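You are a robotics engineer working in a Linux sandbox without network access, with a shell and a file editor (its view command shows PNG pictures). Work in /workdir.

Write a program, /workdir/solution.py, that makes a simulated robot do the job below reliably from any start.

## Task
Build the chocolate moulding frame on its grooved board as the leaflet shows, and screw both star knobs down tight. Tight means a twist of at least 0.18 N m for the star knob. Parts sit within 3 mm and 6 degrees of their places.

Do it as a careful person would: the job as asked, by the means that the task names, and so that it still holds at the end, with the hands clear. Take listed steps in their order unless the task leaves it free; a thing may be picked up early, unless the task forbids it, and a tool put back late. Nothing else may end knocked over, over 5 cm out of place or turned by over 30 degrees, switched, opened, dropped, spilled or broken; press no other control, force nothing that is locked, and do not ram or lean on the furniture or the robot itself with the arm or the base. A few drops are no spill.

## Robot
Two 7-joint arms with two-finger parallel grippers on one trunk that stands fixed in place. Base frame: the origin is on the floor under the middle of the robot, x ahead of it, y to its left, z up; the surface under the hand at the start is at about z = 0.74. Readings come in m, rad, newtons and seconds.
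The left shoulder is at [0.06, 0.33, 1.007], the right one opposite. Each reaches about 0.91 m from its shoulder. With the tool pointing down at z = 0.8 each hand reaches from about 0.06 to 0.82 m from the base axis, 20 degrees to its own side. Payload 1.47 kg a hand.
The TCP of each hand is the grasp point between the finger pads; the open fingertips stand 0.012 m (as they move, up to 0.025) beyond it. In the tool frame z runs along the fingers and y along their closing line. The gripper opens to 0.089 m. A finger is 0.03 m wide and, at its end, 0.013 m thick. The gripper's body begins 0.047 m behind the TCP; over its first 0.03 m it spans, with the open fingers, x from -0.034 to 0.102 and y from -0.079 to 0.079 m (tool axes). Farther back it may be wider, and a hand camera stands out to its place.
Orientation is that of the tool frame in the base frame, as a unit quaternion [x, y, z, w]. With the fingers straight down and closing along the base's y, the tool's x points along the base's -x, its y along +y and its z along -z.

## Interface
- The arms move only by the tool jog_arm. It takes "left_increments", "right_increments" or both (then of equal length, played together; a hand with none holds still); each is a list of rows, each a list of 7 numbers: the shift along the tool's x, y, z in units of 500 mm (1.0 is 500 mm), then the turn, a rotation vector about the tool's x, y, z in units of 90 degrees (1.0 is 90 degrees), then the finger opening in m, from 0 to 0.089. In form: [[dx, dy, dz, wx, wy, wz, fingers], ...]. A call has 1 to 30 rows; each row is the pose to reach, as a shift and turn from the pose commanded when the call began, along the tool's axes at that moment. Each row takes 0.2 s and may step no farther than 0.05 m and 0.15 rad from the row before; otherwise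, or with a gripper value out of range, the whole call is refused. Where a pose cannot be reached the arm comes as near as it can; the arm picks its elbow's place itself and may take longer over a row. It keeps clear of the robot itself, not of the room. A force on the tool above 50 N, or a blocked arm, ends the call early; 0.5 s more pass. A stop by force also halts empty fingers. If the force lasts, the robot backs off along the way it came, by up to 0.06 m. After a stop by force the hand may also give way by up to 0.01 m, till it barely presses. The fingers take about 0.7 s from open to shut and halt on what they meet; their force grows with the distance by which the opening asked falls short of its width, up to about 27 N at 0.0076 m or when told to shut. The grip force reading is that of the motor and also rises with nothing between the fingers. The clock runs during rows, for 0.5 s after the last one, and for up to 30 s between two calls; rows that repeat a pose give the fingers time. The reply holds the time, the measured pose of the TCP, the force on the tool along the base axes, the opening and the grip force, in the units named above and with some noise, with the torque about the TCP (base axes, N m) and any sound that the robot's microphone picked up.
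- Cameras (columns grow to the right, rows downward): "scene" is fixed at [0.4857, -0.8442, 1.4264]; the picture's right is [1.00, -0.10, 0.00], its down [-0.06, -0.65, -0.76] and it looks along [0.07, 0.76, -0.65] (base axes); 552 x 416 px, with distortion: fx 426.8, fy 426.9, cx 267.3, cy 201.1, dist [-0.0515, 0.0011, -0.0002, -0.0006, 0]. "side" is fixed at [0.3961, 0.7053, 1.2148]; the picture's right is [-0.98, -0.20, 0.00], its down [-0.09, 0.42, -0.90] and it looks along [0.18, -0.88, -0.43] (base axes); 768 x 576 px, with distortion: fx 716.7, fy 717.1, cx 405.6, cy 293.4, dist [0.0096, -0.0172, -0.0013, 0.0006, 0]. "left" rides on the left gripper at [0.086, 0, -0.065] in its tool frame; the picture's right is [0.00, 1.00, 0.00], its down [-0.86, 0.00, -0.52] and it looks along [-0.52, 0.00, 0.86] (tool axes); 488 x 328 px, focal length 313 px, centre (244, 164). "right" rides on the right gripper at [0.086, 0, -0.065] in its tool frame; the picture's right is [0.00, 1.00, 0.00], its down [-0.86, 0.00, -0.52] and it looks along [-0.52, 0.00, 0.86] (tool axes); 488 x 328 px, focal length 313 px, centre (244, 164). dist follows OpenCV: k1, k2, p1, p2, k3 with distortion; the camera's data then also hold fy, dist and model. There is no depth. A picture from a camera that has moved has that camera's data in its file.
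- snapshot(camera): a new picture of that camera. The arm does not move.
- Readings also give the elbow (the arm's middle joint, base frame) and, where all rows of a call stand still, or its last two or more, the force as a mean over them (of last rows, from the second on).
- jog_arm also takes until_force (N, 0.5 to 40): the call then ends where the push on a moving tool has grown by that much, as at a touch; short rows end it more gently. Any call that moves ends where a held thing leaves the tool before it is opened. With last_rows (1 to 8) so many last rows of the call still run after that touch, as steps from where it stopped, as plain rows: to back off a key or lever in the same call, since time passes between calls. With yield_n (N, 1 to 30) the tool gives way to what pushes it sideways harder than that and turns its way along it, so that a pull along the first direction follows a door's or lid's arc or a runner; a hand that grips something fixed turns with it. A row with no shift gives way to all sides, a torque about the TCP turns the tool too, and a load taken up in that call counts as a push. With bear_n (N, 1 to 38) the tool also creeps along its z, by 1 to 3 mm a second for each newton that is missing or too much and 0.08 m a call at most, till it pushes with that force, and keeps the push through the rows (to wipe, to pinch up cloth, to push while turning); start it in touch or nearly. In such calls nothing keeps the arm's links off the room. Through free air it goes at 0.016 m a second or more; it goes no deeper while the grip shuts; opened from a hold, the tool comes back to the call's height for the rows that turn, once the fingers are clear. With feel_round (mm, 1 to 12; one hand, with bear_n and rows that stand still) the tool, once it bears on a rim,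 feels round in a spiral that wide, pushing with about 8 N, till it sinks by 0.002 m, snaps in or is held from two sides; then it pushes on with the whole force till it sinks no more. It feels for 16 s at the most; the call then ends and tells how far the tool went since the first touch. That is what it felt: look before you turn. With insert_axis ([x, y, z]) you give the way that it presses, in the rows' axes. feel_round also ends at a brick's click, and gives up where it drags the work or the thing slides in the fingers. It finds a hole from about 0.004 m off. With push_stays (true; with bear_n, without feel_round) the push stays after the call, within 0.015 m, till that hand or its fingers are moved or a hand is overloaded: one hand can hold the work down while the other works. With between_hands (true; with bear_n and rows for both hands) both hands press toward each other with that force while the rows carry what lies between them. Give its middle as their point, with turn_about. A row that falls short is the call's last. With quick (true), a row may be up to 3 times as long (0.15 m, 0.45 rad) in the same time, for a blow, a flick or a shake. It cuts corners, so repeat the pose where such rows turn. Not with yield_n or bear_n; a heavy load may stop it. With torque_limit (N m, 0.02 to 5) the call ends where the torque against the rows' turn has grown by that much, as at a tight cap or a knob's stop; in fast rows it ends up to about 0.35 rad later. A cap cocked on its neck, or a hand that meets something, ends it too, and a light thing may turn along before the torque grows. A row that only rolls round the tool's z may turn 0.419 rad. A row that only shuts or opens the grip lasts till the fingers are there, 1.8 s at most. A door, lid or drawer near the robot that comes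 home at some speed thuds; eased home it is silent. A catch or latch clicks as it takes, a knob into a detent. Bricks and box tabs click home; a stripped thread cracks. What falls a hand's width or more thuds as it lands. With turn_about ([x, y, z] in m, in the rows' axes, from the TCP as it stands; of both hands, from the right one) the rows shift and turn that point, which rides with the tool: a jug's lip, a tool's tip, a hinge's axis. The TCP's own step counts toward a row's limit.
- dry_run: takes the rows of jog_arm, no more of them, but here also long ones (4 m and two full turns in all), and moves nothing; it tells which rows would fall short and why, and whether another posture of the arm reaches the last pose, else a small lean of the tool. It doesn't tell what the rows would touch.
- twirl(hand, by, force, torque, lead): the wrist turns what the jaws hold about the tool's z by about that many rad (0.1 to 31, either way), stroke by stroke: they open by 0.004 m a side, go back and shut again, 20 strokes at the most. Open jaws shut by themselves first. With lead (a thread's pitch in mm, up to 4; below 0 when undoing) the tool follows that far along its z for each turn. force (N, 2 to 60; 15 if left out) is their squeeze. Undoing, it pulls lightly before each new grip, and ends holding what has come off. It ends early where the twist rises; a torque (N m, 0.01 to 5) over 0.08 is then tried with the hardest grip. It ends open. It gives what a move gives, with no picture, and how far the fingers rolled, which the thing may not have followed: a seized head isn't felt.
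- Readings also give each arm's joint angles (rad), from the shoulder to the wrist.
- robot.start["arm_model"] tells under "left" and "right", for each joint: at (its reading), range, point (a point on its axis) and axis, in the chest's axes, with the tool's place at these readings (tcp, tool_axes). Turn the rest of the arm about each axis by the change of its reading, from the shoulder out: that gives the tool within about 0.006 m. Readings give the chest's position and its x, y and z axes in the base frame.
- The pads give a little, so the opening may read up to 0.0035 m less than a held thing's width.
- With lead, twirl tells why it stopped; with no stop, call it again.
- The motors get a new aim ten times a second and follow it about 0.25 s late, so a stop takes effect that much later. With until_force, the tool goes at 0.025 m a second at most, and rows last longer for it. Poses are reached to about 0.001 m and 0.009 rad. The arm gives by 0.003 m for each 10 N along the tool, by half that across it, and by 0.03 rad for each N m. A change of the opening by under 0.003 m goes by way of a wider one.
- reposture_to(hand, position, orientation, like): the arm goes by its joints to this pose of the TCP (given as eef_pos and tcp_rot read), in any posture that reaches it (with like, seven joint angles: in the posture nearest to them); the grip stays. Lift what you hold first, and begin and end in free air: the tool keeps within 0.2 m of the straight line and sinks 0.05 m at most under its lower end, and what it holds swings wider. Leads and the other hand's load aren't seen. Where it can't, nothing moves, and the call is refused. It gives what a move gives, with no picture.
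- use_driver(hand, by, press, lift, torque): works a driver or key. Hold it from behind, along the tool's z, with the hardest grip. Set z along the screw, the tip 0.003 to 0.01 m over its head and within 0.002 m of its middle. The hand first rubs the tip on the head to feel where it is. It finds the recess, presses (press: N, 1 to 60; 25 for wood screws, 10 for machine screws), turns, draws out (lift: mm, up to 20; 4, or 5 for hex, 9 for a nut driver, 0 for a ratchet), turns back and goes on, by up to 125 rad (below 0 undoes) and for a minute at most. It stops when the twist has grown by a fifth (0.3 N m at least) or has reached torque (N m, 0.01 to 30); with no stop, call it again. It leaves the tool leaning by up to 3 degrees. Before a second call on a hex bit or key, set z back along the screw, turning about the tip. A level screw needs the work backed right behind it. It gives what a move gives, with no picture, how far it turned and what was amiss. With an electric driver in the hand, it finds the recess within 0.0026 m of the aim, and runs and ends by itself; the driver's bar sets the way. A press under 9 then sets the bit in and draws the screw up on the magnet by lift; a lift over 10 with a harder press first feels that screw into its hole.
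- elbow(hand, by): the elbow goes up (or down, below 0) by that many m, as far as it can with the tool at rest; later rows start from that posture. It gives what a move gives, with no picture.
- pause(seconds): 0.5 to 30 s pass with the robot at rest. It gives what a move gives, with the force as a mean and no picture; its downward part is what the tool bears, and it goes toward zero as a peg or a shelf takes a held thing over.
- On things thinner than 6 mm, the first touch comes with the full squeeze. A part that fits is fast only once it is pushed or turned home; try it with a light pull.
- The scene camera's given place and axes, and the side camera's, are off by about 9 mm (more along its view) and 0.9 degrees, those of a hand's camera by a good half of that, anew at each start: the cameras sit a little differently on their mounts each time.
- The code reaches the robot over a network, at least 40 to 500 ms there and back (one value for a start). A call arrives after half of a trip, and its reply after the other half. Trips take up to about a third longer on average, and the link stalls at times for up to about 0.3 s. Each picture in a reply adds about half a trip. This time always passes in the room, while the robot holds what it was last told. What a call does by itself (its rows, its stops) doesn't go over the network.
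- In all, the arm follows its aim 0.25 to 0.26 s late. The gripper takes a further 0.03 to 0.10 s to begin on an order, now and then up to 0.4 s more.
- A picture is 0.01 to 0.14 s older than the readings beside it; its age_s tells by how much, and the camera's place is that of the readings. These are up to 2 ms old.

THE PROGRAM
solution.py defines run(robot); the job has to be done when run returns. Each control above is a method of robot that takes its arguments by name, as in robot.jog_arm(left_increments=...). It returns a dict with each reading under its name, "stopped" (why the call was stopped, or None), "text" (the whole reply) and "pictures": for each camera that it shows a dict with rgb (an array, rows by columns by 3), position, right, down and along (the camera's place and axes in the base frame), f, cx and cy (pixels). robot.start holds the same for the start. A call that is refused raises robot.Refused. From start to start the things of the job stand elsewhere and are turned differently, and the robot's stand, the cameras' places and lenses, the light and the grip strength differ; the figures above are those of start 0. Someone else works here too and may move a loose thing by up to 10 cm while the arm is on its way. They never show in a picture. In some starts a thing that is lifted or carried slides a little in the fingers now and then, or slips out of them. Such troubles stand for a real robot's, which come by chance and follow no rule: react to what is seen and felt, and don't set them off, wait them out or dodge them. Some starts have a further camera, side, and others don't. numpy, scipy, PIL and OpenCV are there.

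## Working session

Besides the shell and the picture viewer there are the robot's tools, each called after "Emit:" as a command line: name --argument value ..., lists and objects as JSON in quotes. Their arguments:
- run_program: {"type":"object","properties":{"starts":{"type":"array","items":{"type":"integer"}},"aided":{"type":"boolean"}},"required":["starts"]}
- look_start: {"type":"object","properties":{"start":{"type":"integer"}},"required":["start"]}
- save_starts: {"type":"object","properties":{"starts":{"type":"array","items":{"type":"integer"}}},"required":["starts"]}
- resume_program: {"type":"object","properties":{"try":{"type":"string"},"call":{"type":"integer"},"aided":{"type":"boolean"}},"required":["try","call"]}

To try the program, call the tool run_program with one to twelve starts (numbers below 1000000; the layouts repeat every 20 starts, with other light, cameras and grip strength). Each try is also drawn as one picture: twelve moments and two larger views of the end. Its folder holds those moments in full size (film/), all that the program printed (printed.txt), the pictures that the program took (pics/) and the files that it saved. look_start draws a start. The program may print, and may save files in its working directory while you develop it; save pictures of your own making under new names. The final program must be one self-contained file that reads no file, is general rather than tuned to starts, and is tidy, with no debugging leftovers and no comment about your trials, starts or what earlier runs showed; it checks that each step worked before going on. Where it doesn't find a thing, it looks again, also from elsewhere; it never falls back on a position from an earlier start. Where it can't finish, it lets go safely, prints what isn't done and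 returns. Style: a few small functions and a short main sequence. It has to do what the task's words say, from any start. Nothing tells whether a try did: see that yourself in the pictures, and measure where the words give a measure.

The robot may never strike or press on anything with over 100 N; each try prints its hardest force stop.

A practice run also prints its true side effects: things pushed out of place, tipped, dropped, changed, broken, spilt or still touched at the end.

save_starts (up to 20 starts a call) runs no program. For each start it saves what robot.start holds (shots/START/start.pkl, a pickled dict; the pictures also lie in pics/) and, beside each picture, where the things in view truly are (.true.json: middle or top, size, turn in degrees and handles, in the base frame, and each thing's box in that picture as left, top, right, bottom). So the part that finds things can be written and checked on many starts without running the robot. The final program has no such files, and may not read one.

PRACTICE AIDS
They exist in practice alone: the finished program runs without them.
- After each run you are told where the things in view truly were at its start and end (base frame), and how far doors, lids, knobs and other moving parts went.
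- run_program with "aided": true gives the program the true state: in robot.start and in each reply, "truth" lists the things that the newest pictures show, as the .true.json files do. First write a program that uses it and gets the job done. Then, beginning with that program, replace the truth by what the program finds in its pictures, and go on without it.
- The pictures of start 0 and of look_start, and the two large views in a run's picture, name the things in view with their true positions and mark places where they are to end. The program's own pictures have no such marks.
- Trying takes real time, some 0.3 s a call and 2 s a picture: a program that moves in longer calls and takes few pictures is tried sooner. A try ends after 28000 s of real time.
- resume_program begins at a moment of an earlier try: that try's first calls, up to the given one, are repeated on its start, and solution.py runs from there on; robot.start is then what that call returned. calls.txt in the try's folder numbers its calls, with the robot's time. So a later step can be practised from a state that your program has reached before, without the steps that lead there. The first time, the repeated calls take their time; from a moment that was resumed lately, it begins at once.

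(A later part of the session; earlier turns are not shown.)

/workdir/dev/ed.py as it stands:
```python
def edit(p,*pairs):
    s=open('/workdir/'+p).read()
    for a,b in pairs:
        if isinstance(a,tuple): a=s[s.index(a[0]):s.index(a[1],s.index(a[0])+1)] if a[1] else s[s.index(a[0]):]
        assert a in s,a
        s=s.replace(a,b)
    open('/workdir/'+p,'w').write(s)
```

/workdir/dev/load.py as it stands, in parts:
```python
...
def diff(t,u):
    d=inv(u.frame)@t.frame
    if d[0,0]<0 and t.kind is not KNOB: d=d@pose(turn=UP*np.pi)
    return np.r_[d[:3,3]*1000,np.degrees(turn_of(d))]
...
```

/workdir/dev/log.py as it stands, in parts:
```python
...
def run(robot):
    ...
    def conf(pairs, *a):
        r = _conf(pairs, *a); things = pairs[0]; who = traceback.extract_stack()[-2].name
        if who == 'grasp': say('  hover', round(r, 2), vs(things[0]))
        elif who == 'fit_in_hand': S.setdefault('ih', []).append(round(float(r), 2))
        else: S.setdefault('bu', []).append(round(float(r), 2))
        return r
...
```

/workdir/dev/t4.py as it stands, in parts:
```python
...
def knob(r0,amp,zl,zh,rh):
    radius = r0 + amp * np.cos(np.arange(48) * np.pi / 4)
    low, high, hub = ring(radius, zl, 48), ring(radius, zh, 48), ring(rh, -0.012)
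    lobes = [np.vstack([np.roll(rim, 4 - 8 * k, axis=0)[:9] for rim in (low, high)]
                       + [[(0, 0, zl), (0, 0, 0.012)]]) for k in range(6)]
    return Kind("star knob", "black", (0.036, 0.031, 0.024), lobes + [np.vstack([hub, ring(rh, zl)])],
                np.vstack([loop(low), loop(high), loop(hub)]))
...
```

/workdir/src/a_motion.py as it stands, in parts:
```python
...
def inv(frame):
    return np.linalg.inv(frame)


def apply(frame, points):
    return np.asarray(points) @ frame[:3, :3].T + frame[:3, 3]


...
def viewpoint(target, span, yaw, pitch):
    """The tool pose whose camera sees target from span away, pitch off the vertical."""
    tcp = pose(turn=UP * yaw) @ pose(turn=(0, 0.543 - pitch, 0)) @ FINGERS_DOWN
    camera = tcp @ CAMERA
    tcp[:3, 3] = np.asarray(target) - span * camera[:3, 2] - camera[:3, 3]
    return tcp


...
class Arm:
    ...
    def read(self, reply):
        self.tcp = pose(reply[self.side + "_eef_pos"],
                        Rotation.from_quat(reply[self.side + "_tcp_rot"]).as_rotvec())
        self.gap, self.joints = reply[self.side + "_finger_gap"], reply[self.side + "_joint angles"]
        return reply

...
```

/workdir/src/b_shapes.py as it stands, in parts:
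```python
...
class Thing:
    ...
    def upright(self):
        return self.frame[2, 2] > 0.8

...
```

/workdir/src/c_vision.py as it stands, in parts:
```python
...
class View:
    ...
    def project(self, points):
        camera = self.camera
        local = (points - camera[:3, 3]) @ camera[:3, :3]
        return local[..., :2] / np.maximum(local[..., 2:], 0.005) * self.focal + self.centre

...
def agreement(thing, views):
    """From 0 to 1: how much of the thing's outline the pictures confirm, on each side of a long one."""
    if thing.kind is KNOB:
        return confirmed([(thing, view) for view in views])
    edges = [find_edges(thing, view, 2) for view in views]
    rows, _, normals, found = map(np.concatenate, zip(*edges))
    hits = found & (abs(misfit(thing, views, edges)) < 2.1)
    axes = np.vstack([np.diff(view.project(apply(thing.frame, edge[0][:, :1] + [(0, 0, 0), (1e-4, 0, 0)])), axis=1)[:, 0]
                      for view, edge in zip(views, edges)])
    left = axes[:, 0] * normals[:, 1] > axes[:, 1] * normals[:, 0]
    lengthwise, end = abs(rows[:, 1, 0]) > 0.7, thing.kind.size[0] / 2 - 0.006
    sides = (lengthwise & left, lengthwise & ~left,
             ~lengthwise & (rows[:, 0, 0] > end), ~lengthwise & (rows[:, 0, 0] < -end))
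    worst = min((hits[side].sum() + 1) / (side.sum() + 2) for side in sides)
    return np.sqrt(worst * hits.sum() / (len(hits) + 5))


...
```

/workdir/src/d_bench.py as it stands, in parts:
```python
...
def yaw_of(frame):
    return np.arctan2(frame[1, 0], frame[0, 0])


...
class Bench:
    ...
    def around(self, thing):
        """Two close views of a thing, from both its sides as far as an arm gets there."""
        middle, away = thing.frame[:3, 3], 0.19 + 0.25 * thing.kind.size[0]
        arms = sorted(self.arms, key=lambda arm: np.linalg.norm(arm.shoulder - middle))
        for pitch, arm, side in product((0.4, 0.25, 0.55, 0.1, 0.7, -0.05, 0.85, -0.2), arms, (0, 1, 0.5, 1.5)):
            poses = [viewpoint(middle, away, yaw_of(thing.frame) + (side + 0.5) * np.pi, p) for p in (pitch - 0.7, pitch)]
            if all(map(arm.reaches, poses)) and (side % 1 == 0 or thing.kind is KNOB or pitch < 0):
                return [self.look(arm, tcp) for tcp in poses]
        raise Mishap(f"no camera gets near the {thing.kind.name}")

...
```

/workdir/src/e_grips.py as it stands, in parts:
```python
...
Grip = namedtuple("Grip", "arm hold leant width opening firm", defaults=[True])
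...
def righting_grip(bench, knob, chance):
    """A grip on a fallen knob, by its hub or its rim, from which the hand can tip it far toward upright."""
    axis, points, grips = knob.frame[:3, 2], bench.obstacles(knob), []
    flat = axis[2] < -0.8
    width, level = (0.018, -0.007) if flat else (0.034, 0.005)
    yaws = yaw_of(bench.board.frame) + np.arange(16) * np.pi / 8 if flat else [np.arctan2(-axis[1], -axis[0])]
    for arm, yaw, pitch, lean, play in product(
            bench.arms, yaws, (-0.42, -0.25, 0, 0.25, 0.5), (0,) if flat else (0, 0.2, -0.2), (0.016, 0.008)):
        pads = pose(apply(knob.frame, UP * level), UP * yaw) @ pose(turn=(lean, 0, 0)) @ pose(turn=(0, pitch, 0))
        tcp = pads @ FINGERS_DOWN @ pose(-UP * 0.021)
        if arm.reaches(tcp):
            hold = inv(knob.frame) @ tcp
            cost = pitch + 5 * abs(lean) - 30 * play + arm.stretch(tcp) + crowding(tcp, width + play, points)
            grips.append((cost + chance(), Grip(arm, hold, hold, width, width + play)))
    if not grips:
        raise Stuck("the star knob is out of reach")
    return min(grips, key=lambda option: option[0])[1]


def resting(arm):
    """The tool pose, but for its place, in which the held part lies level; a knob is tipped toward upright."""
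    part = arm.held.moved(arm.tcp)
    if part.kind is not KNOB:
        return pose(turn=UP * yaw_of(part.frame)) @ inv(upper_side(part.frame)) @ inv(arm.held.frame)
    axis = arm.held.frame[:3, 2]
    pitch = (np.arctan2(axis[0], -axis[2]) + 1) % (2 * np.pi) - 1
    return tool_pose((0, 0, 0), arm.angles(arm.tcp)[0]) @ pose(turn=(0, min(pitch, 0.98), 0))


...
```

View /workdir/pics/m1.png

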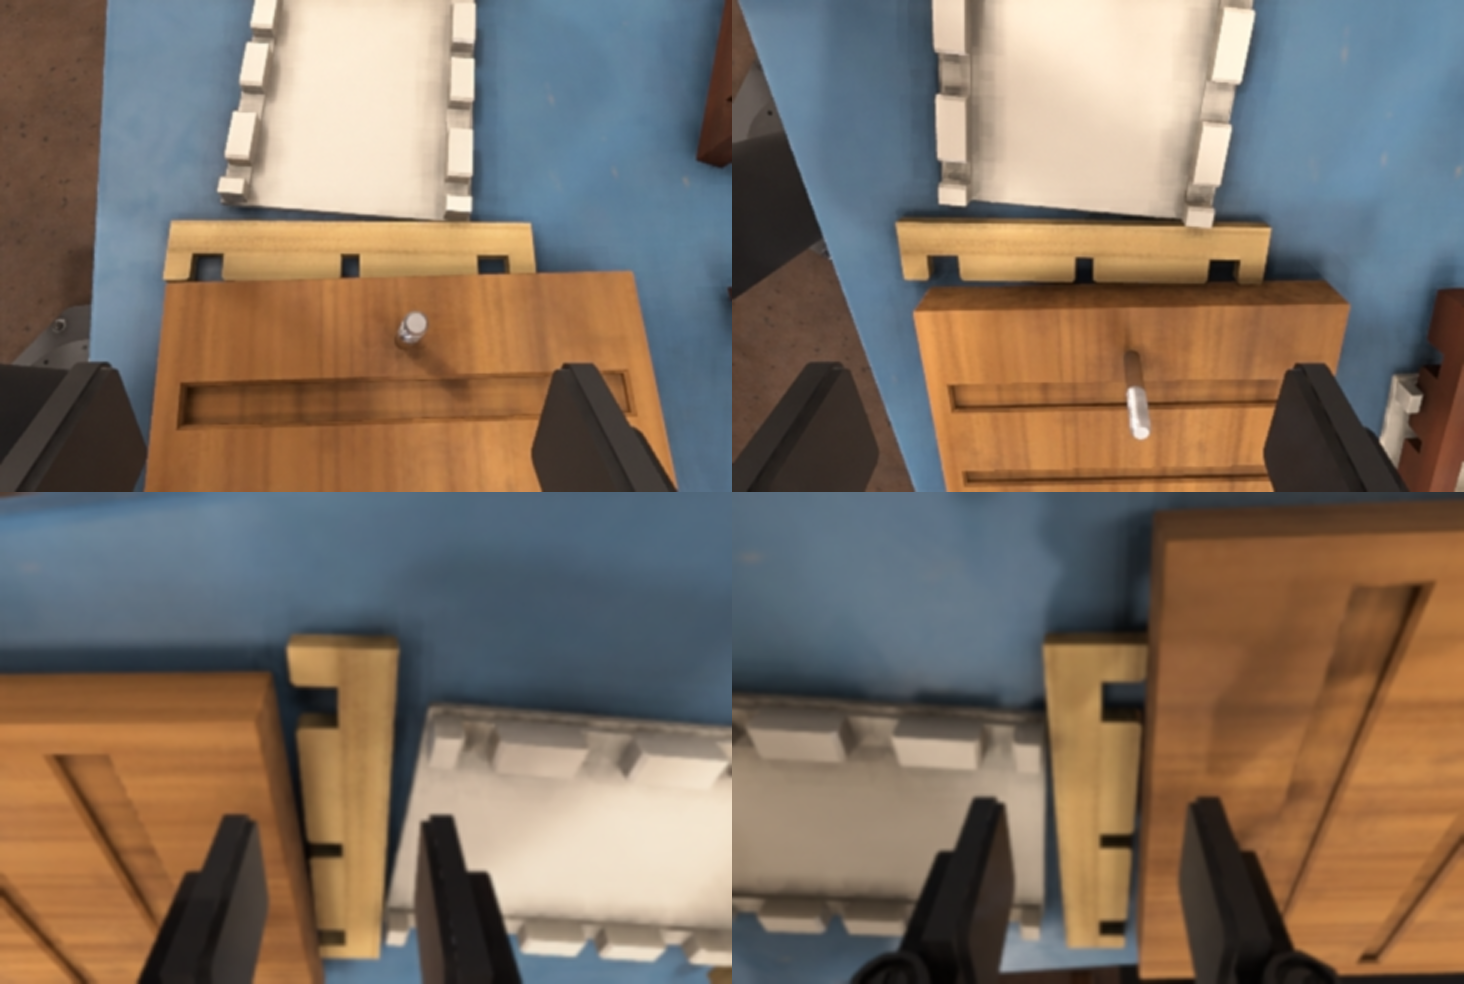

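```bash
cd /workdir; cp -r src dev/src_019; export OMP_NUM_THREADS=1 OPENBLAS_NUM_THREADS=1; cat > /tmp/e.py <<'E'
exec(open('dev/ed.py').read())
edit('src/e_grips.py',
('''    """A grip on a fallen knob, by its hub or its rim, from which the hand can tip it far toward upright."""
''','''    """A grip on a fallen knob, by its hub or its rim, from which the hand can tip it far: if possible toward upright."""
'''),
('''    yaws = yaw_of(bench.board.frame) + np.arange(16) * np.pi / 8 if flat else [np.arctan2(-axis[1], -axis[0])]
''','''    yaws = yaw_of(bench.board.frame) + np.arange(16) * np.pi / 8 if flat else np.arctan2(axis[1], axis[0]) + (0, np.pi)
'''),
('''            grips.append((cost + chance(), Grip(arm, hold, hold, width, width + play)))
''','''            grips.append((cost + 4 * (hold[2, 0] < -0.5 and not flat) + chance(), Grip(arm, hold, hold, width, width + play)))
'''))
E
sed -n 1,5p dev/ed.py >/dev/null; awk 'length>120 {print FILENAME": "FNR": "length}' src/*.py
```

```text
src/c_vision.py: 140: 121
src/d_bench.py: 81: 122
```

```bash
cd /workdir; export OMP_NUM_THREADS=1 OPENBLAS_NUM_THREADS=1; cat > /tmp/e.py <<'E'
exec(open('dev/ed.py').read())
edit('src/e_grips.py',
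('''from which the hand can tip it far toward upright."""
''','''from which the hand can tip it far, best toward upright."""
'''),
('''    yaws = yaw_of(bench.board.frame) + np.arange(16) * np.pi / 8 if flat else [np.arctan2(-axis[1], -axis[0])]
''','''    yaws = yaw_of(bench.board.frame) + np.arange(16) * np.pi / 8 if flat else np.arctan2(axis[1], axis[0]) + (0, np.pi)
'''),
('''            hold = inv(knob.frame) @ tcp
''','''            hold, backward = inv(knob.frame) @ tcp, tcp[:2, 0] @ axis[:2] < -0.5
'''),
('''grips.append((cost + chance(), Grip''','''grips.append((cost + 4 * backward + chance(), Grip'''),
('''(np.arctan2(axis[0], -axis[2]) + 1) % (2 * np.pi) - 1''','''(np.arctan2(axis[0], -axis[2]) + 0.5) % (2 * np.pi) - 0.5'''))
edit('src/c_vision.py',
('''    axes = np.vstack([np.diff(view.project(apply(thing.frame, edge[0][:, :1] + [(0, 0, 0), (1e-4, 0, 0)])), axis=1)[:, 0]
''','''    step = [(0, 0, 0), (1e-4, 0, 0)]
    axes = np.vstack([np.diff(view.project(apply(thing.frame, edge[0][:, :1] + step)), axis=1)[:, 0]
'''))
edit('src/d_bench.py',
('''            poses = [viewpoint(middle, away, yaw_of(thing.frame) + (side + 0.5) * np.pi, p) for p in (pitch - 0.7, pitch)]
''','''            yaw = yaw_of(thing.frame) + (side + 0.5) * np.pi
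            poses = [viewpoint(middle, away, yaw, pitch - less) for less in (0.7, 0)]
'''))
edit('dev/log.py',("        else: S.setdefault('bu', []).append","        elif who == 'unmoved': S.setdefault('bu', []).append"))
E
python3 /tmp/e.py; awk 'length>120 {print FILENAME": "FNR": "length}' src/*.py
grep -n "inspect cross\|grip \|didn't\|hover\|shut" runs/019_start44/printed.txt | sed -n 1,45p | cut -c1-150; grep -n "inspect side\|grip \|didn't\|slipped\|shut" runs/019_start48/printed.txt | sed -n 12,36p | cut -c1-150
```

```text
4:[117s c51 p22]   grip left hold [-30.   0.  22.] pitch 0.00 lean 0.00 open 27
5:[125s c54 p23]   hover 0.96 err[ 0.  -0.1 -0.8] yaw0.3 tilt0.7/0.0
6:[134s c59 p23]   shut gap 13.9 off [-0.6 -0.1  0.6]
13:[177s c81 p29] inspect cross slat 0.92 err[-0.3  0.2  0.1] yaw0.3 tilt0.4/0.0
14:[177s c81 p29]   grip left hold [-30.   0.  22.] pitch 0.00 lean 0.00 open 21
15:[184s c84 p30]   hover 0.96 err[-0.8 -0.  -0.1] yaw0.2 tilt0.3/0.0
16:[192s c88 p30]   shut gap 8.0 off [-1.  -0.3 -0.2]
28:[330s c143 p46] inspect cross slat 0.9 err[-0.3  0.3  0.4] yaw0.4 tilt97.2/98.0
29:[330s c143 p46]   grip left hold [-52.1   0.   42.7] pitch 1.57 lean 0.12 open 45
31:[358s c150 p47]   hover 0.99 err[ 0.4  0.1 -0.4] yaw0.4 tilt97.2/98.0
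32:the fingers didn't get hold of the cross slat; looking again
38:[476s c199 p63] inspect cross slat 0.9 err[ 0.3  0.1 -0.2] yaw0.3 tilt89.6/90.0
39:[476s c199 p63]   grip right hold [-55.  -0.  19.] pitch 1.57 lean 0.00 open 43
40:[491s c203 p64]   hover 0.83 err[2.2 0.5 0.5] yaw0.3 tilt89.6/90.0
41:the fingers didn't get hold of the cross slat; looking again
47:[599s c249 p80] inspect cross slat 0.9 err[ 0.1  0.6 -0.2] yaw0.2 tilt89.7/90.0
48:[599s c249 p80]   grip left hold [-29.1   0.   32.4] pitch 1.57 lean 0.00 open 43
49:[614s c253 p81]   hover 0.8 err[ 3.1  0.6 -0.2] yaw0.1 tilt89.7/90.0
50:the fingers didn't get hold of the cross slat; looking again
57:[733s c304 p97] inspect cross slat 0.9 err[-0.1  1.  -0.2] yaw-0.2 tilt89.8/90.0
58:[733s c304 p97]   grip left hold [-53.    0.   39.8] pitch 1.57 lean 0.00 open 43
59:[749s c308 p98]   hover 0.97 err[-0.1  0.9 -0.4] yaw-0.2 tilt89.8/90.0
60:the fingers didn't get hold of the cross slat; looking again
66:[859s c357 p114] inspect cross slat 0.9 err[ 0.1 -0.2 -0.4] yaw-0.2 tilt88.9/90.0
67:[859s c357 p114]   grip left hold [-28.2   0.   14.6] pitch 1.57 lean 0.00 open 43
68:[874s c361 p115]   hover 0.96 err[ 0.3 -0.1 -0.6] yaw-0.2 tilt88.9/90.0
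69:the fingers didn't get hold of the cross slat; looking again
75:[991s c410 p131] inspect cross slat 0.9 err[ 0.1 -0.8  0.5] yaw0.3 tilt89.5/90.0
76:[991s c410 p131]   grip left hold [-28.2   0.   14.6] pitch 1.57 lean 0.00 open 43
77:[1006s c414 p132]   hover 0.96 err[ 0.3 -0.3  0.1] yaw0.3 tilt89.5/90.0
78:[1019s c422 p132]   shut gap 30.1 off [ 1.8 -0.8 -5.8]
81:[1056s c437 p133]   shut gap 7.9 off [-0.8 -0.  -0.5]
91:[1122s c467 p139] inspect cross slat 0.93 err[ 0.3  0.5 -0.3] yaw-0.3 tilt0.5/0.0
92:[1122s c467 p139]   grip left hold [-30.   0.  22.] pitch 0.00 lean 0.00 open 21
93:[1130s c470 p140]   hover 0.98 err[-0.   0.3 -0.3] yaw-0.4 tilt0.5/0.0
94:[1136s c473 p140]   shut gap 8.0 off [ 1.7  0.9 -0.6]
100:[1178s c495 p146] inspect cross slat 0.86 err[ 0.2 -0.  -0.5] yaw-0.2 tilt0.2/0.0
101:[1178s c495 p146]   grip left hold [-30.   0.  22.] pitch 0.00 lean 0.00 open 21
102:[1185s c498 p147]   hover 0.98 err[-0.2  0.2 -0.3] yaw-0.2 tilt0.2/0.0
103:[1192s c501 p147]   shut gap 7.9 off [ 0.3  0.2 -1.1]
110:[1226s c522 p153]   grip left hold [-30.   0.  22.] pitch 0.00 lean 0.00 open 27
111:[1233s c525 p154]   hover 0.9 err[ 0.8  0.7 -0.1] yaw-0.3 tilt0.1/0.0
112:[1241s c530 p154]   shut gap 14.1 off [-0.5  0.3 -0.3]
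121:[1291s c555 p160]   grip right hold [-80.   0.  24.] pitch 0.00 lean 0.00 open 27
122:[1299s c558 p161]   hover 0.7 err[ 0.3  0.1 -0.6] yaw0.1 tilt0.3/0.0
59:[455s c224 p68]   shut gap 13.9 off [-0.2 -0.4  0.3]
65:[488s c243 p74] inspect side rail 0.91 err[ 0.9  0.1 -0.5] yaw0.5 tilt0.2/0.0
66:[488s c243 p74]   grip right hold [-80.   0.  24.] pitch 0.00 lean 0.00 open 27
68:[506s c250 p75]   shut gap 13.7 off [ 0.9 -0.1 -0.5]
77:[568s c280 p81]   grip right hold [-80.   0.  24.] pitch 0.00 lean 0.00 open 21
79:[587s c287 p82]   shut gap 7.8 off [-0.1 -0.6 -0.6]
87:[649s c315 p88] inspect side rail 0.91 err[ 0.4  0.3 -0.6] yaw0.4 tilt0.5/0.0
88:[649s c315 p88]   grip right hold [-80.   0.  24.] pitch 0.00 lean 0.00 open 27
90:[669s c323 p89]   shut gap 13.6 off [ 0.1  0.5 -0.4]
100:[768s c369 p107] inspect side rail 0.67 err[-0.4  0.4 -1.4] yaw-0.3 tilt56.7/58.0
101:[768s c369 p107]   grip right hold [-80.   0.  18.] pitch 1.57 lean 0.00 open 39
105:the fingers didn't get hold of the side rail; looking again
112:[915s c435 p126] inspect side rail 0.66 err[ 0.5  0.2 -0.2] yaw0.1 tilt123.8/56.0
113:[915s c435 p126]   grip right hold [-80.  -0.  18.] pitch 1.57 lean 0.00 open 39
118:the fingers didn't get hold of the side rail; looking again
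125:[1065s c498 p145] inspect side rail 0.69 err[1.  0.4 0.2] yaw0.4 tilt53.4/55.0
126:[1065s c498 p145]   grip right hold [-79.8   0.   32.3] pitch 1.57 lean 0.00 open 39
129:[1102s c512 p146]   shut gap 26.8 off [-1.8  3.3 -8. ]
131:the side rail slipped out of the fingers; looking again
139:[1207s c559 p164] inspect side rail 0.9 err[ 0.3  0.2 -1.1] yaw0.3 tilt89.5/87.0
140:[1207s c559 p164]   grip right hold [-78.4   0.    8.3] pitch 1.57 lean 0.06 open 40
143:[1232s c568 p165]   shut gap 26.9 off [ 0.4 -0.3 -0.5]
146:[1274s c583 p166]   shut gap 14.4 off [ 0.2  0.6 -0.3]
155:[1324s c608 p172]   grip right hold [ 0.  0. 25.] pitch 0.00 lean 0.00 open 37
157:[1345s c616 p173]   shut gap 24.0 off [ 0.8 -0.2 -0.5]
```

```bash
cd /workdir; cat src/*.py > solution.py; python3 -c "
import ast;ast.parse(open('solution.py').read())"; python3 -m pyflakes solution.py 2>&1 | head; cp solution.py dev/solution_020.py
```

```text
python3.13: No module named pyflakes
```

Emit:
run_program --starts '[100,101,102,103,104,105,106,107,108,109,110,111]'

```text
start 100: the program ran to its end; ended at 1086 s after 416 calls; force stops 0; side effects: none; picture: runs/020_start100/film.png
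truly, at the start (base frame, m): grooved board middle [0.543, -0.149, 0.778], turned -93.0 degrees; end slat middle [0.534, 0.203, 0.762], turned -6.0 degrees; cross slat middle [0.725, 0.15, 0.755], turned -84.0 degrees; cross slat middle [0.538, 0.243, 0.762], turned -6.0 degrees; cross slat middle [0.53, 0.164, 0.762], turned -6.0 degrees; end slat middle [0.525, 0.124, 0.762], turned -6.0 degrees; side rail middle [0.717, -0.16, 0.76], turned -96.0 degrees; dividing rail middle [0.759, -0.165, 0.76], turned -96.0 degrees; side rail middle [0.801, -0.169, 0.76], turned -96.0 degrees; clamp bar middle [0.516, -0.341, 0.75], turned -89.0 degrees; clamp bar middle [0.518, -0.391, 0.75], turned -92.0 degrees; star knob middle [0.637, -0.372, 0.752], turned -86.0 degrees; star knob middle [0.517, -0.466, 0.752], turned 148.0 degrees; cross slat holder middle [0.53, 0.164, 0.748], turned -96.0 degrees; grinding disc middle [0.497, -0.575, 0.754], turned -90.0 degrees; splash hood middle [0.647, -0.575, 0.768], turned -90.0 degrees
truly, at the end (base frame, m): grooved board middle [0.539, -0.152, 0.778], turned -94.0 degrees; end slat middle [0.546, -0.044, 0.779], turned -4.0 degrees; cross slat middle [0.539, -0.152, 0.779], turned -4.0 degrees; cross slat middle [0.542, -0.098, 0.779], turned -4.0 degrees; cross slat middle [0.535, -0.206, 0.779], turned -4.0 degrees; end slat middle [0.532, -0.26, 0.779], turned -4.0 degrees; side rail middle [0.471, -0.147, 0.781], turned -94.0 degrees; dividing rail middle [0.539, -0.153, 0.781], turned -94.0 degrees; side rail middle [0.606, -0.157, 0.781], turned -94.0 degrees; clamp bar middle [0.548, -0.02, 0.796], turned -94.0 degrees; clamp bar middle [0.531, -0.283, 0.796], turned -93.0 degrees; star knob middle [0.547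, -0.021, 0.818], turned -107.0 degrees; star knob middle [0.53, -0.282, 0.818], turned 117.0 degrees; grinding disc middle [0.497, -0.575, 0.754], turned -90.0 degrees; splash hood middle [0.647, -0.575, 0.768], turned -90.0 degrees; bridge bar middle [0.527, -0.67, 0.749], turned -90.0 degrees
The frame is built and both star knobs are tight.

start 101: the program ran to its end; ended at 1589 s after 677 calls; force stops 0; side effects: none; picture: runs/020_start101/film.png
truly, at the start (base frame, m): grooved board middle [0.543, -0.17, 0.778], turned -89.0 degrees; end slat middle [0.575, 0.225, 0.755], turned 180.0 degrees; cross slat middle [0.553, 0.023, 0.762], turned -2.0 degrees; cross slat middle [0.557, 0.183, 0.762], turned -2.0 degrees; cross slat middle [0.555, 0.103, 0.762], turned -2.0 degrees; end slat middle [0.68, 0.105, 0.755], turned 91.0 degrees; side rail middle [0.682, -0.185, 0.76], turned -90.0 degrees; dividing rail middle [0.724, -0.185, 0.76], turned -90.0 degrees; side rail middle [0.803, -0.217, 0.747], turned 89.0 degrees; clamp bar middle [0.503, -0.518, 0.75], turned -81.0 degrees; clamp bar middle [0.57, -0.424, 0.75], turned -88.0 degrees; star knob middle [0.762, -0.413, 0.752], turned -15.0 degrees; star knob middle [0.435, -0.414, 0.752], turned -71.0 degrees; cross slat holder middle [0.555, 0.103, 0.748], turned -92.0 degrees; grinding disc middle [0.497, -0.625, 0.754], turned -90.0 degrees; splash hood middle [0.647, -0.625, 0.768], turned -90.0 degrees
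truly, at the end (base frame, m): grooved board middle [0.54, -0.172, 0.778], turned -91.0 degrees; end slat middle [0.541, -0.064, 0.779], turned 179.0 degrees; cross slat middle [0.54, -0.226, 0.779], turned -1.0 degrees; cross slat middle [0.541, -0.118, 0.779], turned -1.0 degrees; cross slat middle [0.54, -0.172, 0.779], turned -1.0 degrees; end slat middle [0.539, -0.28, 0.779], turned 179.0 degrees; side rail middle [0.472, -0.171, 0.781], turned -91.0 degrees; dividing rail middle [0.54, -0.172, 0.781], turned -91.0 degrees; side rail middle [0.608, -0.174, 0.781], turned 89.0 degrees; clamp bar middle [0.539, -0.304, 0.796], turned -90.0 degrees; clamp bar middle [0.541, -0.041, 0.796], turned -91.0 degrees; star knob middle [0.539, -0.303, 0.818], turned -49.0 degrees; star knob middle [0.541, -0.041, 0.818], turned -104.0 degrees; grinding disc middle [0.497, -0.625, 0.754], turned -90.0 degrees; splash hood middle [0.647, -0.625, 0.768], turned -90.0 degrees; bridge bar middle [0.527, -0.72, 0.749], turned -90.0 degrees
the side rail slipped out of the fingers; looking again
the star knob slipped out of the fingers; looking again
the star knob is not where it was seen; looking again
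The frame is built and both star knobs are tight.

start 102: the program ran to its end; ended at 1181 s after 491 calls; force stops 0; side effects: none; picture: runs/020_start102/film.png
truly, at the start (base frame, m): grooved board middle [0.474, -0.123, 0.778], turned -96.0 degrees; end slat middle [0.704, 0.159, 0.755], turned 62.0 degrees; cross slat middle [0.472, 0.09, 0.762], turned -12.0 degrees; cross slat middle [0.505, 0.247, 0.762], turned -12.0 degrees; cross slat middle [0.489, 0.169, 0.762], turned -12.0 degrees; end slat middle [0.48, 0.129, 0.762], turned -12.0 degrees; side rail middle [0.645, -0.131, 0.76], turned -92.0 degrees; dividing rail middle [0.687, -0.132, 0.76], turned -92.0 degrees; side rail middle [0.729, -0.134, 0.76], turned -92.0 degrees; clamp bar middle [0.466, -0.32, 0.75], turned -91.0 degrees; clamp bar middle [0.464, -0.448, 0.75], turned -59.0 degrees; star knob middle [0.673, -0.337, 0.752], turned -62.0 degrees; star knob middle [0.631, -0.398, 0.752], turned 92.0 degrees; cross slat holder middle [0.489, 0.169, 0.748], turned -102.0 degrees; long rail holder middle [0.687, -0.132, 0.748], turned -2.0 degrees; grinding disc middle [0.447, -0.575, 0.754], turned -90.0 degrees
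truly, at the end (base frame, m): grooved board middle [0.472, -0.125, 0.778], turned -95.0 degrees; end slat middle [0.482, -0.017, 0.779], turned -5.0 degrees; cross slat middle [0.468, -0.178, 0.779], turned -5.0 degrees; cross slat middle [0.477, -0.071, 0.779], turned -5.0 degrees; cross slat middle [0.473, -0.125, 0.779], turned -5.0 degrees; end slat middle [0.463, -0.232, 0.779], turned -5.0 degrees; side rail middle [0.405, -0.119, 0.781], turned -95.0 degrees; dividing rail middle [0.472, -0.125, 0.781], turned -95.0 degrees; side rail middle [0.54, -0.13, 0.781], turned -95.0 degrees; clamp bar middle [0.484, 0.005, 0.796], turned -95.0 degrees; clamp bar middle [0.461, -0.255, 0.796], turned -95.0 degrees; star knob middle [0.461, -0.255, 0.818], turned -79.0 degrees; star knob middle [0.484, 0.006, 0.818], turned 79.0 degrees; splash hood middle [0.597, -0.575, 0.768], turned -90.0 degrees; grinding disc middle [0.447, -0.575, 0.754], turned -90.0 degrees; bridge bar middle [0.477, -0.67, 0.749], turned -90.0 degrees
the star knob has been moved; looking again
The frame is built and both star knobs are tight.

start 103: the program ran to its end; ended at 1134 s after 465 calls; force stops 0; side effects: none; picture: runs/020_start103/film.png
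truly, at the start (base frame, m): grooved board middle [0.497, -0.054, 0.778], turned -91.0 degrees; end slat middle [0.501, 0.275, 0.762], turned 5.0 degrees; cross slat middle [0.513, 0.156, 0.762], turned 5.0 degrees; cross slat middle [0.498, 0.315, 0.762], turned 5.0 degrees; cross slat middle [0.711, 0.25, 0.755], turned -78.0 degrees; end slat middle [0.509, 0.196, 0.762], turned 5.0 degrees; side rail middle [0.648, -0.028, 0.76], turned -85.0 degrees; dividing rail middle [0.714, -0.211, 0.755], turned 90.0 degrees; side rail middle [0.732, -0.02, 0.76], turned -85.0 degrees; clamp bar middle [0.469, -0.242, 0.75], turned -90.0 degrees; clamp bar middle [0.511, -0.296, 0.75], turned -91.0 degrees; star knob middle [0.458, -0.351, 0.752], turned 50.0 degrees; star knob middle [0.632, -0.368, 0.752], turned -21.0 degrees; cross slat holder middle [0.505, 0.236, 0.748], turned -85.0 degrees; grinding disc middle [0.447, -0.475, 0.754], turned -90.0 degrees; splash hood middle [0.597, -0.475, 0.768], turned -90.0 degrees
truly, at the end (base frame, m): grooved board middle [0.495, -0.057, 0.778], turned -92.0 degrees; end slat middle [0.498, 0.051, 0.779], turned -2.0 degrees; cross slat middle [0.494, -0.111, 0.779], turned -1.0 degrees; cross slat middle [0.495, -0.057, 0.779], turned -1.0 degrees; cross slat middle [0.497, -0.003, 0.779], turned -1.0 degrees; end slat middle [0.492, -0.165, 0.779], turned -2.0 degrees; side rail middle [0.427, -0.055, 0.781], turned -92.0 degrees; dividing rail middle [0.495, -0.056, 0.781], turned 88.0 degrees; side rail middle [0.563, -0.058, 0.781], turned -92.0 degrees; clamp bar middle [0.499, 0.075, 0.796], turned -92.0 degrees; clamp bar middle [0.491, -0.187, 0.796], turned -91.0 degrees; star knob middle [0.498, 0.074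, 0.818], turned 20.0 degrees; star knob middle [0.491, -0.188, 0.818], turned -35.0 degrees; splash hood middle [0.597, -0.475, 0.768], turned -90.0 degrees; grinding disc middle [0.447, -0.475, 0.754], turned -90.0 degrees; bridge bar middle [0.477, -0.57, 0.749], turned -90.0 degrees
The frame is built and both star knobs are tight.

start 104: the program ran to its end; ended at 1295 s after 482 calls; force stops 0; side effects: none; picture: runs/020_start104/film.png
truly, at the start (base frame, m): grooved board middle [0.334, -0.043, 0.778], turned -89.0 degrees; end slat middle [0.385, 0.304, 0.762], turned -5.0 degrees; cross slat middle [0.375, 0.184, 0.762], turned -5.0 degrees; cross slat middle [0.389, 0.343, 0.762], turned -5.0 degrees; cross slat middle [0.382, 0.264, 0.762], turned -5.0 degrees; end slat middle [0.559, 0.222, 0.755], turned 98.0 degrees; side rail middle [0.482, -0.035, 0.76], turned -90.0 degrees; dividing rail middle [0.599, -0.009, 0.753], turned -91.0 degrees; side rail middle [0.566, -0.035, 0.76], turned -90.0 degrees; clamp bar middle [0.321, -0.242, 0.75], turned -89.0 degrees; clamp bar middle [0.326, -0.339, 0.75], turned -81.0 degrees; star knob middle [0.473, -0.266, 0.752], turned -61.0 degrees; star knob middle [0.65, -0.295, 0.752], turned 78.0 degrees; cross slat holder middle [0.382, 0.264, 0.748], turned -95.0 degrees; long rail holder middle [0.524, -0.035, 0.748], turned 0.0 degrees; leaflet middle [0.75, 0.051, 0.873], turned -96.0 degrees
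truly, at the end (base frame, m): grooved board middle [0.329, -0.049, 0.778], turned -89.0 degrees; end slat middle [0.326, 0.059, 0.779], turned 1.0 degrees; cross slat middle [0.33, -0.103, 0.779], turned 1.0 degrees; cross slat middle [0.327, 0.005, 0.779], turned 1.0 degrees; cross slat middle [0.329, -0.049, 0.779], turned 1.0 degrees; end slat middle [0.331, -0.156, 0.779], turned 1.0 degrees; side rail middle [0.261, -0.05, 0.781], turned -89.0 degrees; dividing rail middle [0.328, -0.049, 0.781], turned -89.0 degrees; side rail middle [0.396, -0.047, 0.781], turned -89.0 degrees; clamp bar middle [0.325, 0.083, 0.796], turned -89.0 degrees; clamp bar middle [0.332, -0.18, 0.796], turned -89.0 degrees; star knob middle [0.326, 0.082, 0.818], turned -42.0 degrees; star knob middle [0.332, -0.18, 0.818], turned 18.0 degrees; splash hood middle [0.447, -0.475, 0.768], turned -90.0 degrees; auger middle [0.527, -0.626, 0.776], turned 180.0 degrees; auger rest middle [0.527, -0.645, 0.758], turned -90.0 degrees
The frame is built and both star knobs are tight.

start 105: the program ran to its end; ended at 1504 s after 612 calls; force stops 0; side effects: none; picture: runs/020_start105/film.png
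truly, at the start (base frame, m): grooved board middle [0.585, -0.091, 0.778], turned -94.0 degrees; end slat middle [0.58, 0.247, 0.762], turned 0.0 degrees; cross slat middle [0.581, 0.127, 0.762], turned 0.0 degrees; cross slat middle [0.58, 0.287, 0.762], turned 0.0 degrees; cross slat middle [0.58, 0.207, 0.762], turned 0.0 degrees; end slat middle [0.76, 0.185, 0.755], turned -99.0 degrees; side rail middle [0.74, -0.093, 0.76], turned -87.0 degrees; dividing rail middle [0.782, -0.091, 0.76], turned -87.0 degrees; side rail middle [0.854, 0.059, 0.753], turned -80.0 degrees; clamp bar middle [0.582, -0.291, 0.75], turned -90.0 degrees; clamp bar middle [0.56, -0.396, 0.75], turned -55.0 degrees; star knob middle [0.748, -0.387, 0.752], turned -82.0 degrees; star knob middle [0.782, -0.285, 0.752], turned 98.0 degrees; cross slat holder middle [0.58, 0.207, 0.748], turned -90.0 degrees; grinding disc middle [0.547, -0.525, 0.754], turned -90.0 degrees
truly, at the end (base frame, m): grooved board middle [0.581, -0.094, 0.778], turned -95.0 degrees; end slat middle [0.591, 0.014, 0.779], turned -5.0 degrees; cross slat middle [0.577, -0.147, 0.779], turned -5.0 degrees; cross slat middle [0.586, -0.04, 0.779], turned -5.0 degrees; cross slat middle [0.582, -0.093, 0.779], turned -5.0 degrees; end slat middle [0.573, -0.201, 0.779], turned -5.0 degrees; side rail middle [0.514, -0.087, 0.781], turned -95.0 degrees; dividing rail middle [0.582, -0.093, 0.781], turned -95.0 degrees; side rail middle [0.65, -0.099, 0.781], turned -95.0 degrees; clamp bar middle [0.592, 0.038, 0.796], turned -94.0 degrees; clamp bar middle [0.571, -0.224, 0.796], turned -94.0 degrees; star knob middle [0.57, -0.224, 0.818], turned -101.0 degrees; star knob middle [0.593, 0.037, 0.818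], turned 76.0 degrees; grinding disc middle [0.547, -0.525, 0.754], turned -90.0 degrees; splash hood middle [0.697, -0.525, 0.768], turned -90.0 degrees; bridge bar middle [0.577, -0.62, 0.749], turned -90.0 degrees
the cross slat slipped out of the fingers; looking again
the side rail won't go into its place; looking again
The frame is built and both star knobs are tight.

start 106: the program ran to its end; ended at 1517 s after 563 calls; force stops 0; side effects: none; picture: runs/020_start106/film.png
truly, at the start (base frame, m): grooved board middle [0.48, -0.1, 0.778], turned -87.0 degrees; end slat middle [0.679, 0.149, 0.755], turned 45.0 degrees; cross slat middle [0.481, 0.142, 0.762], turned 7.0 degrees; cross slat middle [0.461, 0.301, 0.762], turned 7.0 degrees; cross slat middle [0.471, 0.221, 0.762], turned 7.0 degrees; end slat middle [0.476, 0.182, 0.762], turned 7.0 degrees; side rail middle [0.625, -0.133, 0.76], turned -87.0 degrees; dividing rail middle [0.667, -0.131, 0.76], turned -87.0 degrees; side rail middle [0.709, -0.128, 0.76], turned -87.0 degrees; clamp bar middle [0.471, -0.325, 0.75], turned -92.0 degrees; clamp bar middle [0.483, -0.425, 0.75], turned 105.0 degrees; star knob middle [0.697, -0.336, 0.752], turned 134.0 degrees; star knob middle [0.625, -0.347, 0.752], turned -135.0 degrees; cross slat holder middle [0.471, 0.221, 0.748], turned -83.0 degrees; long rail holder middle [0.667, -0.131, 0.748], turned 3.0 degrees; grinding disc middle [0.447, -0.525, 0.754], turned -90.0 degrees
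truly, at the end (base frame, m): grooved board middle [0.474, -0.102, 0.778], turned -87.0 degrees; end slat middle [0.469, 0.006, 0.779], turned 3.0 degrees; cross slat middle [0.477, -0.156, 0.779], turned 3.0 degrees; cross slat middle [0.472, -0.048, 0.779], turned -177.0 degrees; cross slat middle [0.474, -0.102, 0.779], turned 3.0 degrees; end slat middle [0.48, -0.21, 0.779], turned 3.0 degrees; side rail middle [0.407, -0.105, 0.781], turned -87.0 degrees; dividing rail middle [0.474, -0.102, 0.781], turned -87.0 degrees; side rail middle [0.542, -0.098, 0.781], turned -87.0 degrees; clamp bar middle [0.469, 0.029, 0.796], turned -87.0 degrees; clamp bar middle [0.481, -0.233, 0.796], turned 93.0 degrees; star knob middle [0.481, -0.233, 0.818], turned 86.0 degrees; star knob middle [0.468, 0.029, 0.818], turned -153.0 degrees; splash hood middle [0.597, -0.525, 0.768], turned -90.0 degrees; grinding disc middle [0.447, -0.525, 0.754], turned -90.0 degrees; bridge bar middle [0.477, -0.62, 0.749], turned -90.0 degrees
the cross slat slipped out of the fingers; looking again
the dividing rail slipped out of the fingers; looking again
the right hand met something on its way; looking again
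The frame is built and both star knobs are tight.

start 107: the program ran to its end; ended at 1107 s after 439 calls; force stops 0; side effects: none; picture: runs/020_start107/film.png
truly, at the start (base frame, m): grooved board middle [0.466, 0.035, 0.778], turned -91.0 degrees; end slat middle [0.452, 0.35, 0.762], turned 2.0 degrees; cross slat middle [0.456, 0.23, 0.762], turned 2.0 degrees; cross slat middle [0.451, 0.39, 0.762], turned 2.0 degrees; cross slat middle [0.697, 0.318, 0.755], turned -44.0 degrees; end slat middle [0.454, 0.27, 0.762], turned 2.0 degrees; side rail middle [0.639, 0.013, 0.76], turned -85.0 degrees; dividing rail middle [0.681, 0.016, 0.76], turned -85.0 degrees; side rail middle [0.723, 0.019, 0.76], turned -85.0 degrees; clamp bar middle [0.573, -0.169, 0.75], turned -91.0 degrees; clamp bar middle [0.436, -0.319, 0.75], turned 110.0 degrees; star knob middle [0.556, -0.263, 0.752], turned -89.0 degrees; star knob middle [0.775, -0.266, 0.752], turned -49.0 degrees; cross slat holder middle [0.453, 0.31, 0.748], turned -88.0 degrees; grinding disc middle [0.447, -0.425, 0.754], turned -90.0 degrees; long rail holder middle [0.681, 0.016, 0.748], turned 5.0 degrees
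truly, at the end (base frame, m): grooved board middle [0.463, 0.032, 0.778], turned -92.0 degrees; end slat middle [0.467, 0.139, 0.779], turned -3.0 degrees; cross slat middle [0.46, -0.023, 0.779], turned -3.0 degrees; cross slat middle [0.463, 0.031, 0.779], turned -3.0 degrees; cross slat middle [0.465, 0.085, 0.779], turned -3.0 degrees; end slat middle [0.458, -0.077, 0.779], turned -3.0 degrees; side rail middle [0.395, 0.035, 0.781], turned -92.0 degrees; dividing rail middle [0.463, 0.031, 0.781], turned -93.0 degrees; side rail middle [0.53, 0.028, 0.781], turned -93.0 degrees; clamp bar middle [0.469, 0.163, 0.796], turned -92.0 degrees; clamp bar middle [0.458, -0.099, 0.796], turned 88.0 degrees; star knob middle [0.468, 0.162, 0.818], turned -162.0 degrees; star knob middle [0.457, -0.099, 0.818], turned -97.0 degrees; splash hood middle [0.597, -0.425, 0.768], turned -90.0 degrees; grinding disc middle [0.447, -0.425, 0.754], turned -90.0 degrees; bridge bar middle [0.477, -0.52, 0.749], turned -90.0 degrees
the end slat is not where it was seen; looking again
The frame is built and both star knobs are tight.

start 108: the program ran to its end; ended at 710 s after 339 calls; force stops 0; side effects: choc board is still touched; choc slat is still touched; choc slat is still touched; picture: runs/020_start108/film.png
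truly, at the start (base frame, m): grooved board middle [0.367, 0.028, 0.778], turned -90.0 degrees; end slat middle [0.421, 0.346, 0.762], turned 5.0 degrees; cross slat middle [0.43, 0.226, 0.762], turned 5.0 degrees; cross slat middle [0.417, 0.386, 0.762], turned 5.0 degrees; cross slat middle [0.424, 0.306, 0.762], turned 5.0 degrees; end slat middle [0.427, 0.266, 0.762], turned 5.0 degrees; side rail middle [0.522, 0.026, 0.76], turned -101.0 degrees; dividing rail middle [0.563, 0.019, 0.76], turned -101.0 degrees; side rail middle [0.605, 0.011, 0.76], turned -101.0 degrees; clamp bar middle [0.3, -0.247, 0.75], turned 18.0 degrees; clamp bar middle [0.475, -0.293, 0.75], turned -18.0 degrees; star knob middle [0.54, -0.17, 0.752], turned -16.0 degrees; star knob middle [0.635, -0.22, 0.752], turned 22.0 degrees; cross slat holder middle [0.424, 0.306, 0.748], turned -85.0 degrees; long rail holder middle [0.563, 0.019, 0.748], turned -11.0 degrees; splash hood middle [0.497, -0.425, 0.768], turned -90.0 degrees
truly, at the end (base frame, m): grooved board middle [0.368, 0.029, 0.778], turned -89.0 degrees; end slat middle [0.674, -0.279, 0.891], turned 50.0 degrees; cross slat middle [0.369, -0.025, 0.779], turned 1.0 degrees; cross slat middle [0.367, 0.083, 0.779], turned 1.0 degrees; cross slat middle [0.368, 0.029, 0.779], turned 1.0 degrees; end slat middle [0.37, -0.077, 0.78], turned 1.0 degrees; side rail middle [0.522, 0.026, 0.76], turned -101.0 degrees; dividing rail middle [0.563, 0.019, 0.76], turned -101.0 degrees; side rail middle [0.605, 0.011, 0.76], turned -101.0 degrees; clamp bar middle [0.3, -0.247, 0.75], turned 18.0 degrees; clamp bar middle [0.475, -0.293, 0.75], turned -18.0 degrees; star knob middle [0.54, -0.17, 0.752], turned -16.0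 degrees; star knob middle [0.635, -0.22, 0.752], turned 22.0 degrees; splash hood middle [0.497, -0.425, 0.768], turned -90.0 degrees; leaflet middle [0.791, -0.59, 0.873], turned -90.0 degrees; cross slat holder middle [0.424, 0.306, 0.748], turned -85.0 degrees
the cross slat slipped out of the fingers; looking again
the end slat slipped out of the fingers; looking again
the fingers didn't get hold of the end slat; looking again
the right hand met something on its way; looking again
the right hand met something on its way; looking again
the right hand met something on its way; looking again
the right hand met something on its way; looking again
the right hand met something on its way; looking again
the right hand met something on its way; looking again
the right hand met something on its way; looking again
Stopped: the tries are used up. Not done: end slat, side rail, dividing rail, side rail, clamp bar, clamp bar, star knob, star knob
The right hand stays where it is: the right hand met something on its way.

start 109: the program ran to its end; ended at 1190 s after 432 calls; force stops 0; side effects: none; picture: runs/020_start109/film.png
truly, at the start (base frame, m): grooved board middle [0.521, -0.027, 0.778], turned -87.0 degrees; end slat middle [0.518, 0.315, 0.762], turned 2.0 degrees; cross slat middle [0.691, 0.237, 0.755], turned -91.0 degrees; cross slat middle [0.517, 0.355, 0.762], turned 2.0 degrees; cross slat middle [0.519, 0.275, 0.762], turned 2.0 degrees; end slat middle [0.52, 0.235, 0.762], turned 2.0 degrees; side rail middle [0.669, -0.072, 0.76], turned -90.0 degrees; dividing rail middle [0.711, -0.073, 0.76], turned -90.0 degrees; side rail middle [0.806, -0.003, 0.753], turned 84.0 degrees; clamp bar middle [0.507, -0.248,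 0.75], turned -87.0 degrees; clamp bar middle [0.544, -0.302, 0.75], turned -87.0 degrees; star knob middle [0.626, -0.409, 0.752], turned 76.0 degrees; star knob middle [0.72, -0.387, 0.752], turned 78.0 degrees; cross slat holder middle [0.519, 0.275, 0.748], turned -88.0 degrees; grinding disc middle [0.497, -0.475, 0.754], turned -90.0 degrees; long rail holder middle [0.711, -0.073, 0.748], turned 0.0 degrees
truly, at the end (base frame, m): grooved board middle [0.515, -0.032, 0.778], turned -87.0 degrees; end slat middle [0.51, 0.076, 0.779], turned 3.0 degrees; cross slat middle [0.515, -0.032, 0.779], turned -177.0 degrees; cross slat middle [0.512, 0.022, 0.779], turned 3.0 degrees; cross slat middle [0.518, -0.086, 0.779], turned 3.0 degrees; end slat middle [0.521, -0.14, 0.779], turned 3.0 degrees; side rail middle [0.448, -0.035, 0.781], turned -87.0 degrees; dividing rail middle [0.515, -0.032, 0.781], turned -87.0 degrees; side rail middle [0.583, -0.028, 0.781], turned 93.0 degrees; clamp bar middle [0.508, 0.1, 0.796], turned -87.0 degrees; clamp bar middle [0.522, -0.162, 0.796], turned -87.0 degrees; star knob middle [0.508, 0.099, 0.818], turned 23.0 degrees; star knob middle [0.522, -0.163, 0.818], turned 23.0 degrees; grinding disc middle [0.497, -0.475, 0.754], turned -90.0 degrees; splash hood middle [0.647, -0.475, 0.768], turned -90.0 degrees; bridge bar middle [0.527, -0.57, 0.749], turned -90.0 degrees
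The frame is built and both star knobs are tight.

start 110: the program ran to its end; ended at 1561 s after 732 calls; force stops 0; side effects: none; picture: runs/020_start110/film.png
truly, at the start (base frame, m): grooved board middle [0.518, 0.009, 0.778], turned -93.0 degrees; end slat middle [0.552, 0.428, 0.755], turned -5.0 degrees; cross slat middle [0.526, 0.218, 0.762], turned -1.0 degrees; cross slat middle [0.742, 0.267, 0.755], turned 126.0 degrees; cross slat middle [0.527, 0.298, 0.762], turned -1.0 degrees; end slat middle [0.527, 0.258, 0.762], turned -1.0 degrees; side rail middle [0.703, 0.022, 0.76], turned -90.0 degrees; dividing rail middle [0.745, 0.022, 0.76], turned -90.0 degrees; side rail middle [0.787, 0.022, 0.76], turned -90.0 degrees; clamp bar middle [0.567, -0.279, 0.75], turned -58.0 degrees; clamp bar middle [0.783, -0.283, 0.75], turned 170.0 degrees; star knob middle [0.673, -0.171, 0.752], turned 61.0 degrees; star knob middle [0.712, -0.32, 0.752], turned 49.0 degrees; grinding disc middle [0.497, -0.425, 0.754], turned -90.0 degrees; splash hood middle [0.647, -0.425, 0.768], turned -90.0 degrees; cross slat holder middle [0.527, 0.298, 0.748], turned -91.0 degrees
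truly, at the end (base frame, m): grooved board middle [0.516, 0.007, 0.778], turned -92.0 degrees; end slat middle [0.52, 0.115, 0.779], turned -2.0 degrees; cross slat middle [0.514, -0.047, 0.779], turned -2.0 degrees; cross slat middle [0.518, 0.061, 0.779], turned 178.0 degrees; cross slat middle [0.516, 0.007, 0.779], turned -2.0 degrees; end slat middle [0.512, -0.101, 0.779], turned -2.0 degrees; side rail middle [0.448, 0.009, 0.781], turned -92.0 degrees; dividing rail middle [0.516, 0.007, 0.781], turned -92.0 degrees; side rail middle [0.584, 0.005, 0.781], turned -92.0 degrees; clamp bar middle [0.521, 0.137, 0.796], turned -92.0 degrees; clamp bar middle [0.511, -0.123, 0.796], turned -92.0 degrees; star knob middle [0.521, 0.138, 0.818], turned 19.0 degrees; star knob middle [0.511, -0.124, 0.818], turned 23.0 degrees; grinding disc middle [0.497, -0.425, 0.754], turned -90.0 degrees; splash hood middle [0.647, -0.425, 0.768], turned -90.0 degrees; bridge bar middle [0.527, -0.52, 0.749], turned -90.0 degrees
the dividing rail won't go into its place; looking again
the dividing rail won't go into its place; looking again
the clamp bar slipped out of the fingers; looking again
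the star knob has been moved; looking again
The frame is built and both star knobs are tight.

start 111: the program ran to its end; ended at 1518 s after 517 calls; force stops 0; side effects: none; picture: runs/020_start111/film.png
truly, at the start (base frame, m): grooved board middle [0.487, -0.072, 0.778], turned -93.0 degrees; end slat middle [0.576, 0.215, 0.755], turned 93.0 degrees; cross slat middle [0.462, 0.142, 0.762], turned 4.0 degrees; cross slat middle [0.449, 0.301, 0.762], turned 4.0 degrees; cross slat middle [0.456, 0.222, 0.762], turned 4.0 degrees; end slat middle [0.459, 0.182, 0.762], turned 4.0 degrees; side rail middle [0.762, -0.068, 0.753], turned 91.0 degrees; dividing rail middle [0.672, -0.039, 0.76], turned -90.0 degrees; side rail middle [0.714, -0.039, 0.76], turned -90.0 degrees; clamp bar middle [0.599, -0.263, 0.75], turned -91.0 degrees; clamp bar middle [0.571, -0.316, 0.75], turned -87.0 degrees; star knob middle [0.722, -0.349, 0.752], turned 70.0 degrees; star knob middle [0.548, -0.465, 0.752], turned 21.0 degrees; cross slat holder middle [0.456, 0.222, 0.748], turned -86.0 degrees; long rail holder middle [0.672, -0.039, 0.748], turned 0.0 degrees; grinding disc middle [0.447, -0.525, 0.754], turned -90.0 degrees
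truly, at the end (base frame, m): grooved board middle [0.486, -0.071, 0.778], turned -94.0 degrees; end slat middle [0.494, 0.037, 0.779], turned 176.0 degrees; cross slat middle [0.483, -0.124, 0.779], turned -4.0 degrees; cross slat middle [0.49, -0.017, 0.779], turned -4.0 degrees; cross slat middle [0.486, -0.071, 0.779], turned -4.0 degrees; end slat middle [0.479, -0.178, 0.779], turned -4.0 degrees; side rail middle [0.554, -0.075, 0.781], turned 86.0 degrees; dividing rail middle [0.486, -0.07, 0.781], turned -94.0 degrees; side rail middle [0.418, -0.066, 0.781], turned -94.0 degrees; clamp bar middle [0.496, 0.061, 0.796], turned -94.0 degrees; clamp bar middle [0.477, -0.201, 0.796], turned -94.0 degrees; star knob middle [0.495, 0.06, 0.818], turned 10.0 degrees; star knob middle [0.477, -0.202, 0.818], turned 23.0 degrees; splash hood middle [0.597, -0.525, 0.768], turned -90.0 degrees; grinding disc middle [0.447, -0.525, 0.754], turned -90.0 degrees; bridge bar middle [0.477, -0.62, 0.749], turned -90.0 degrees
the fingers didn't get hold of the star knob; looking again
The frame is built and both star knobs are tight.
```

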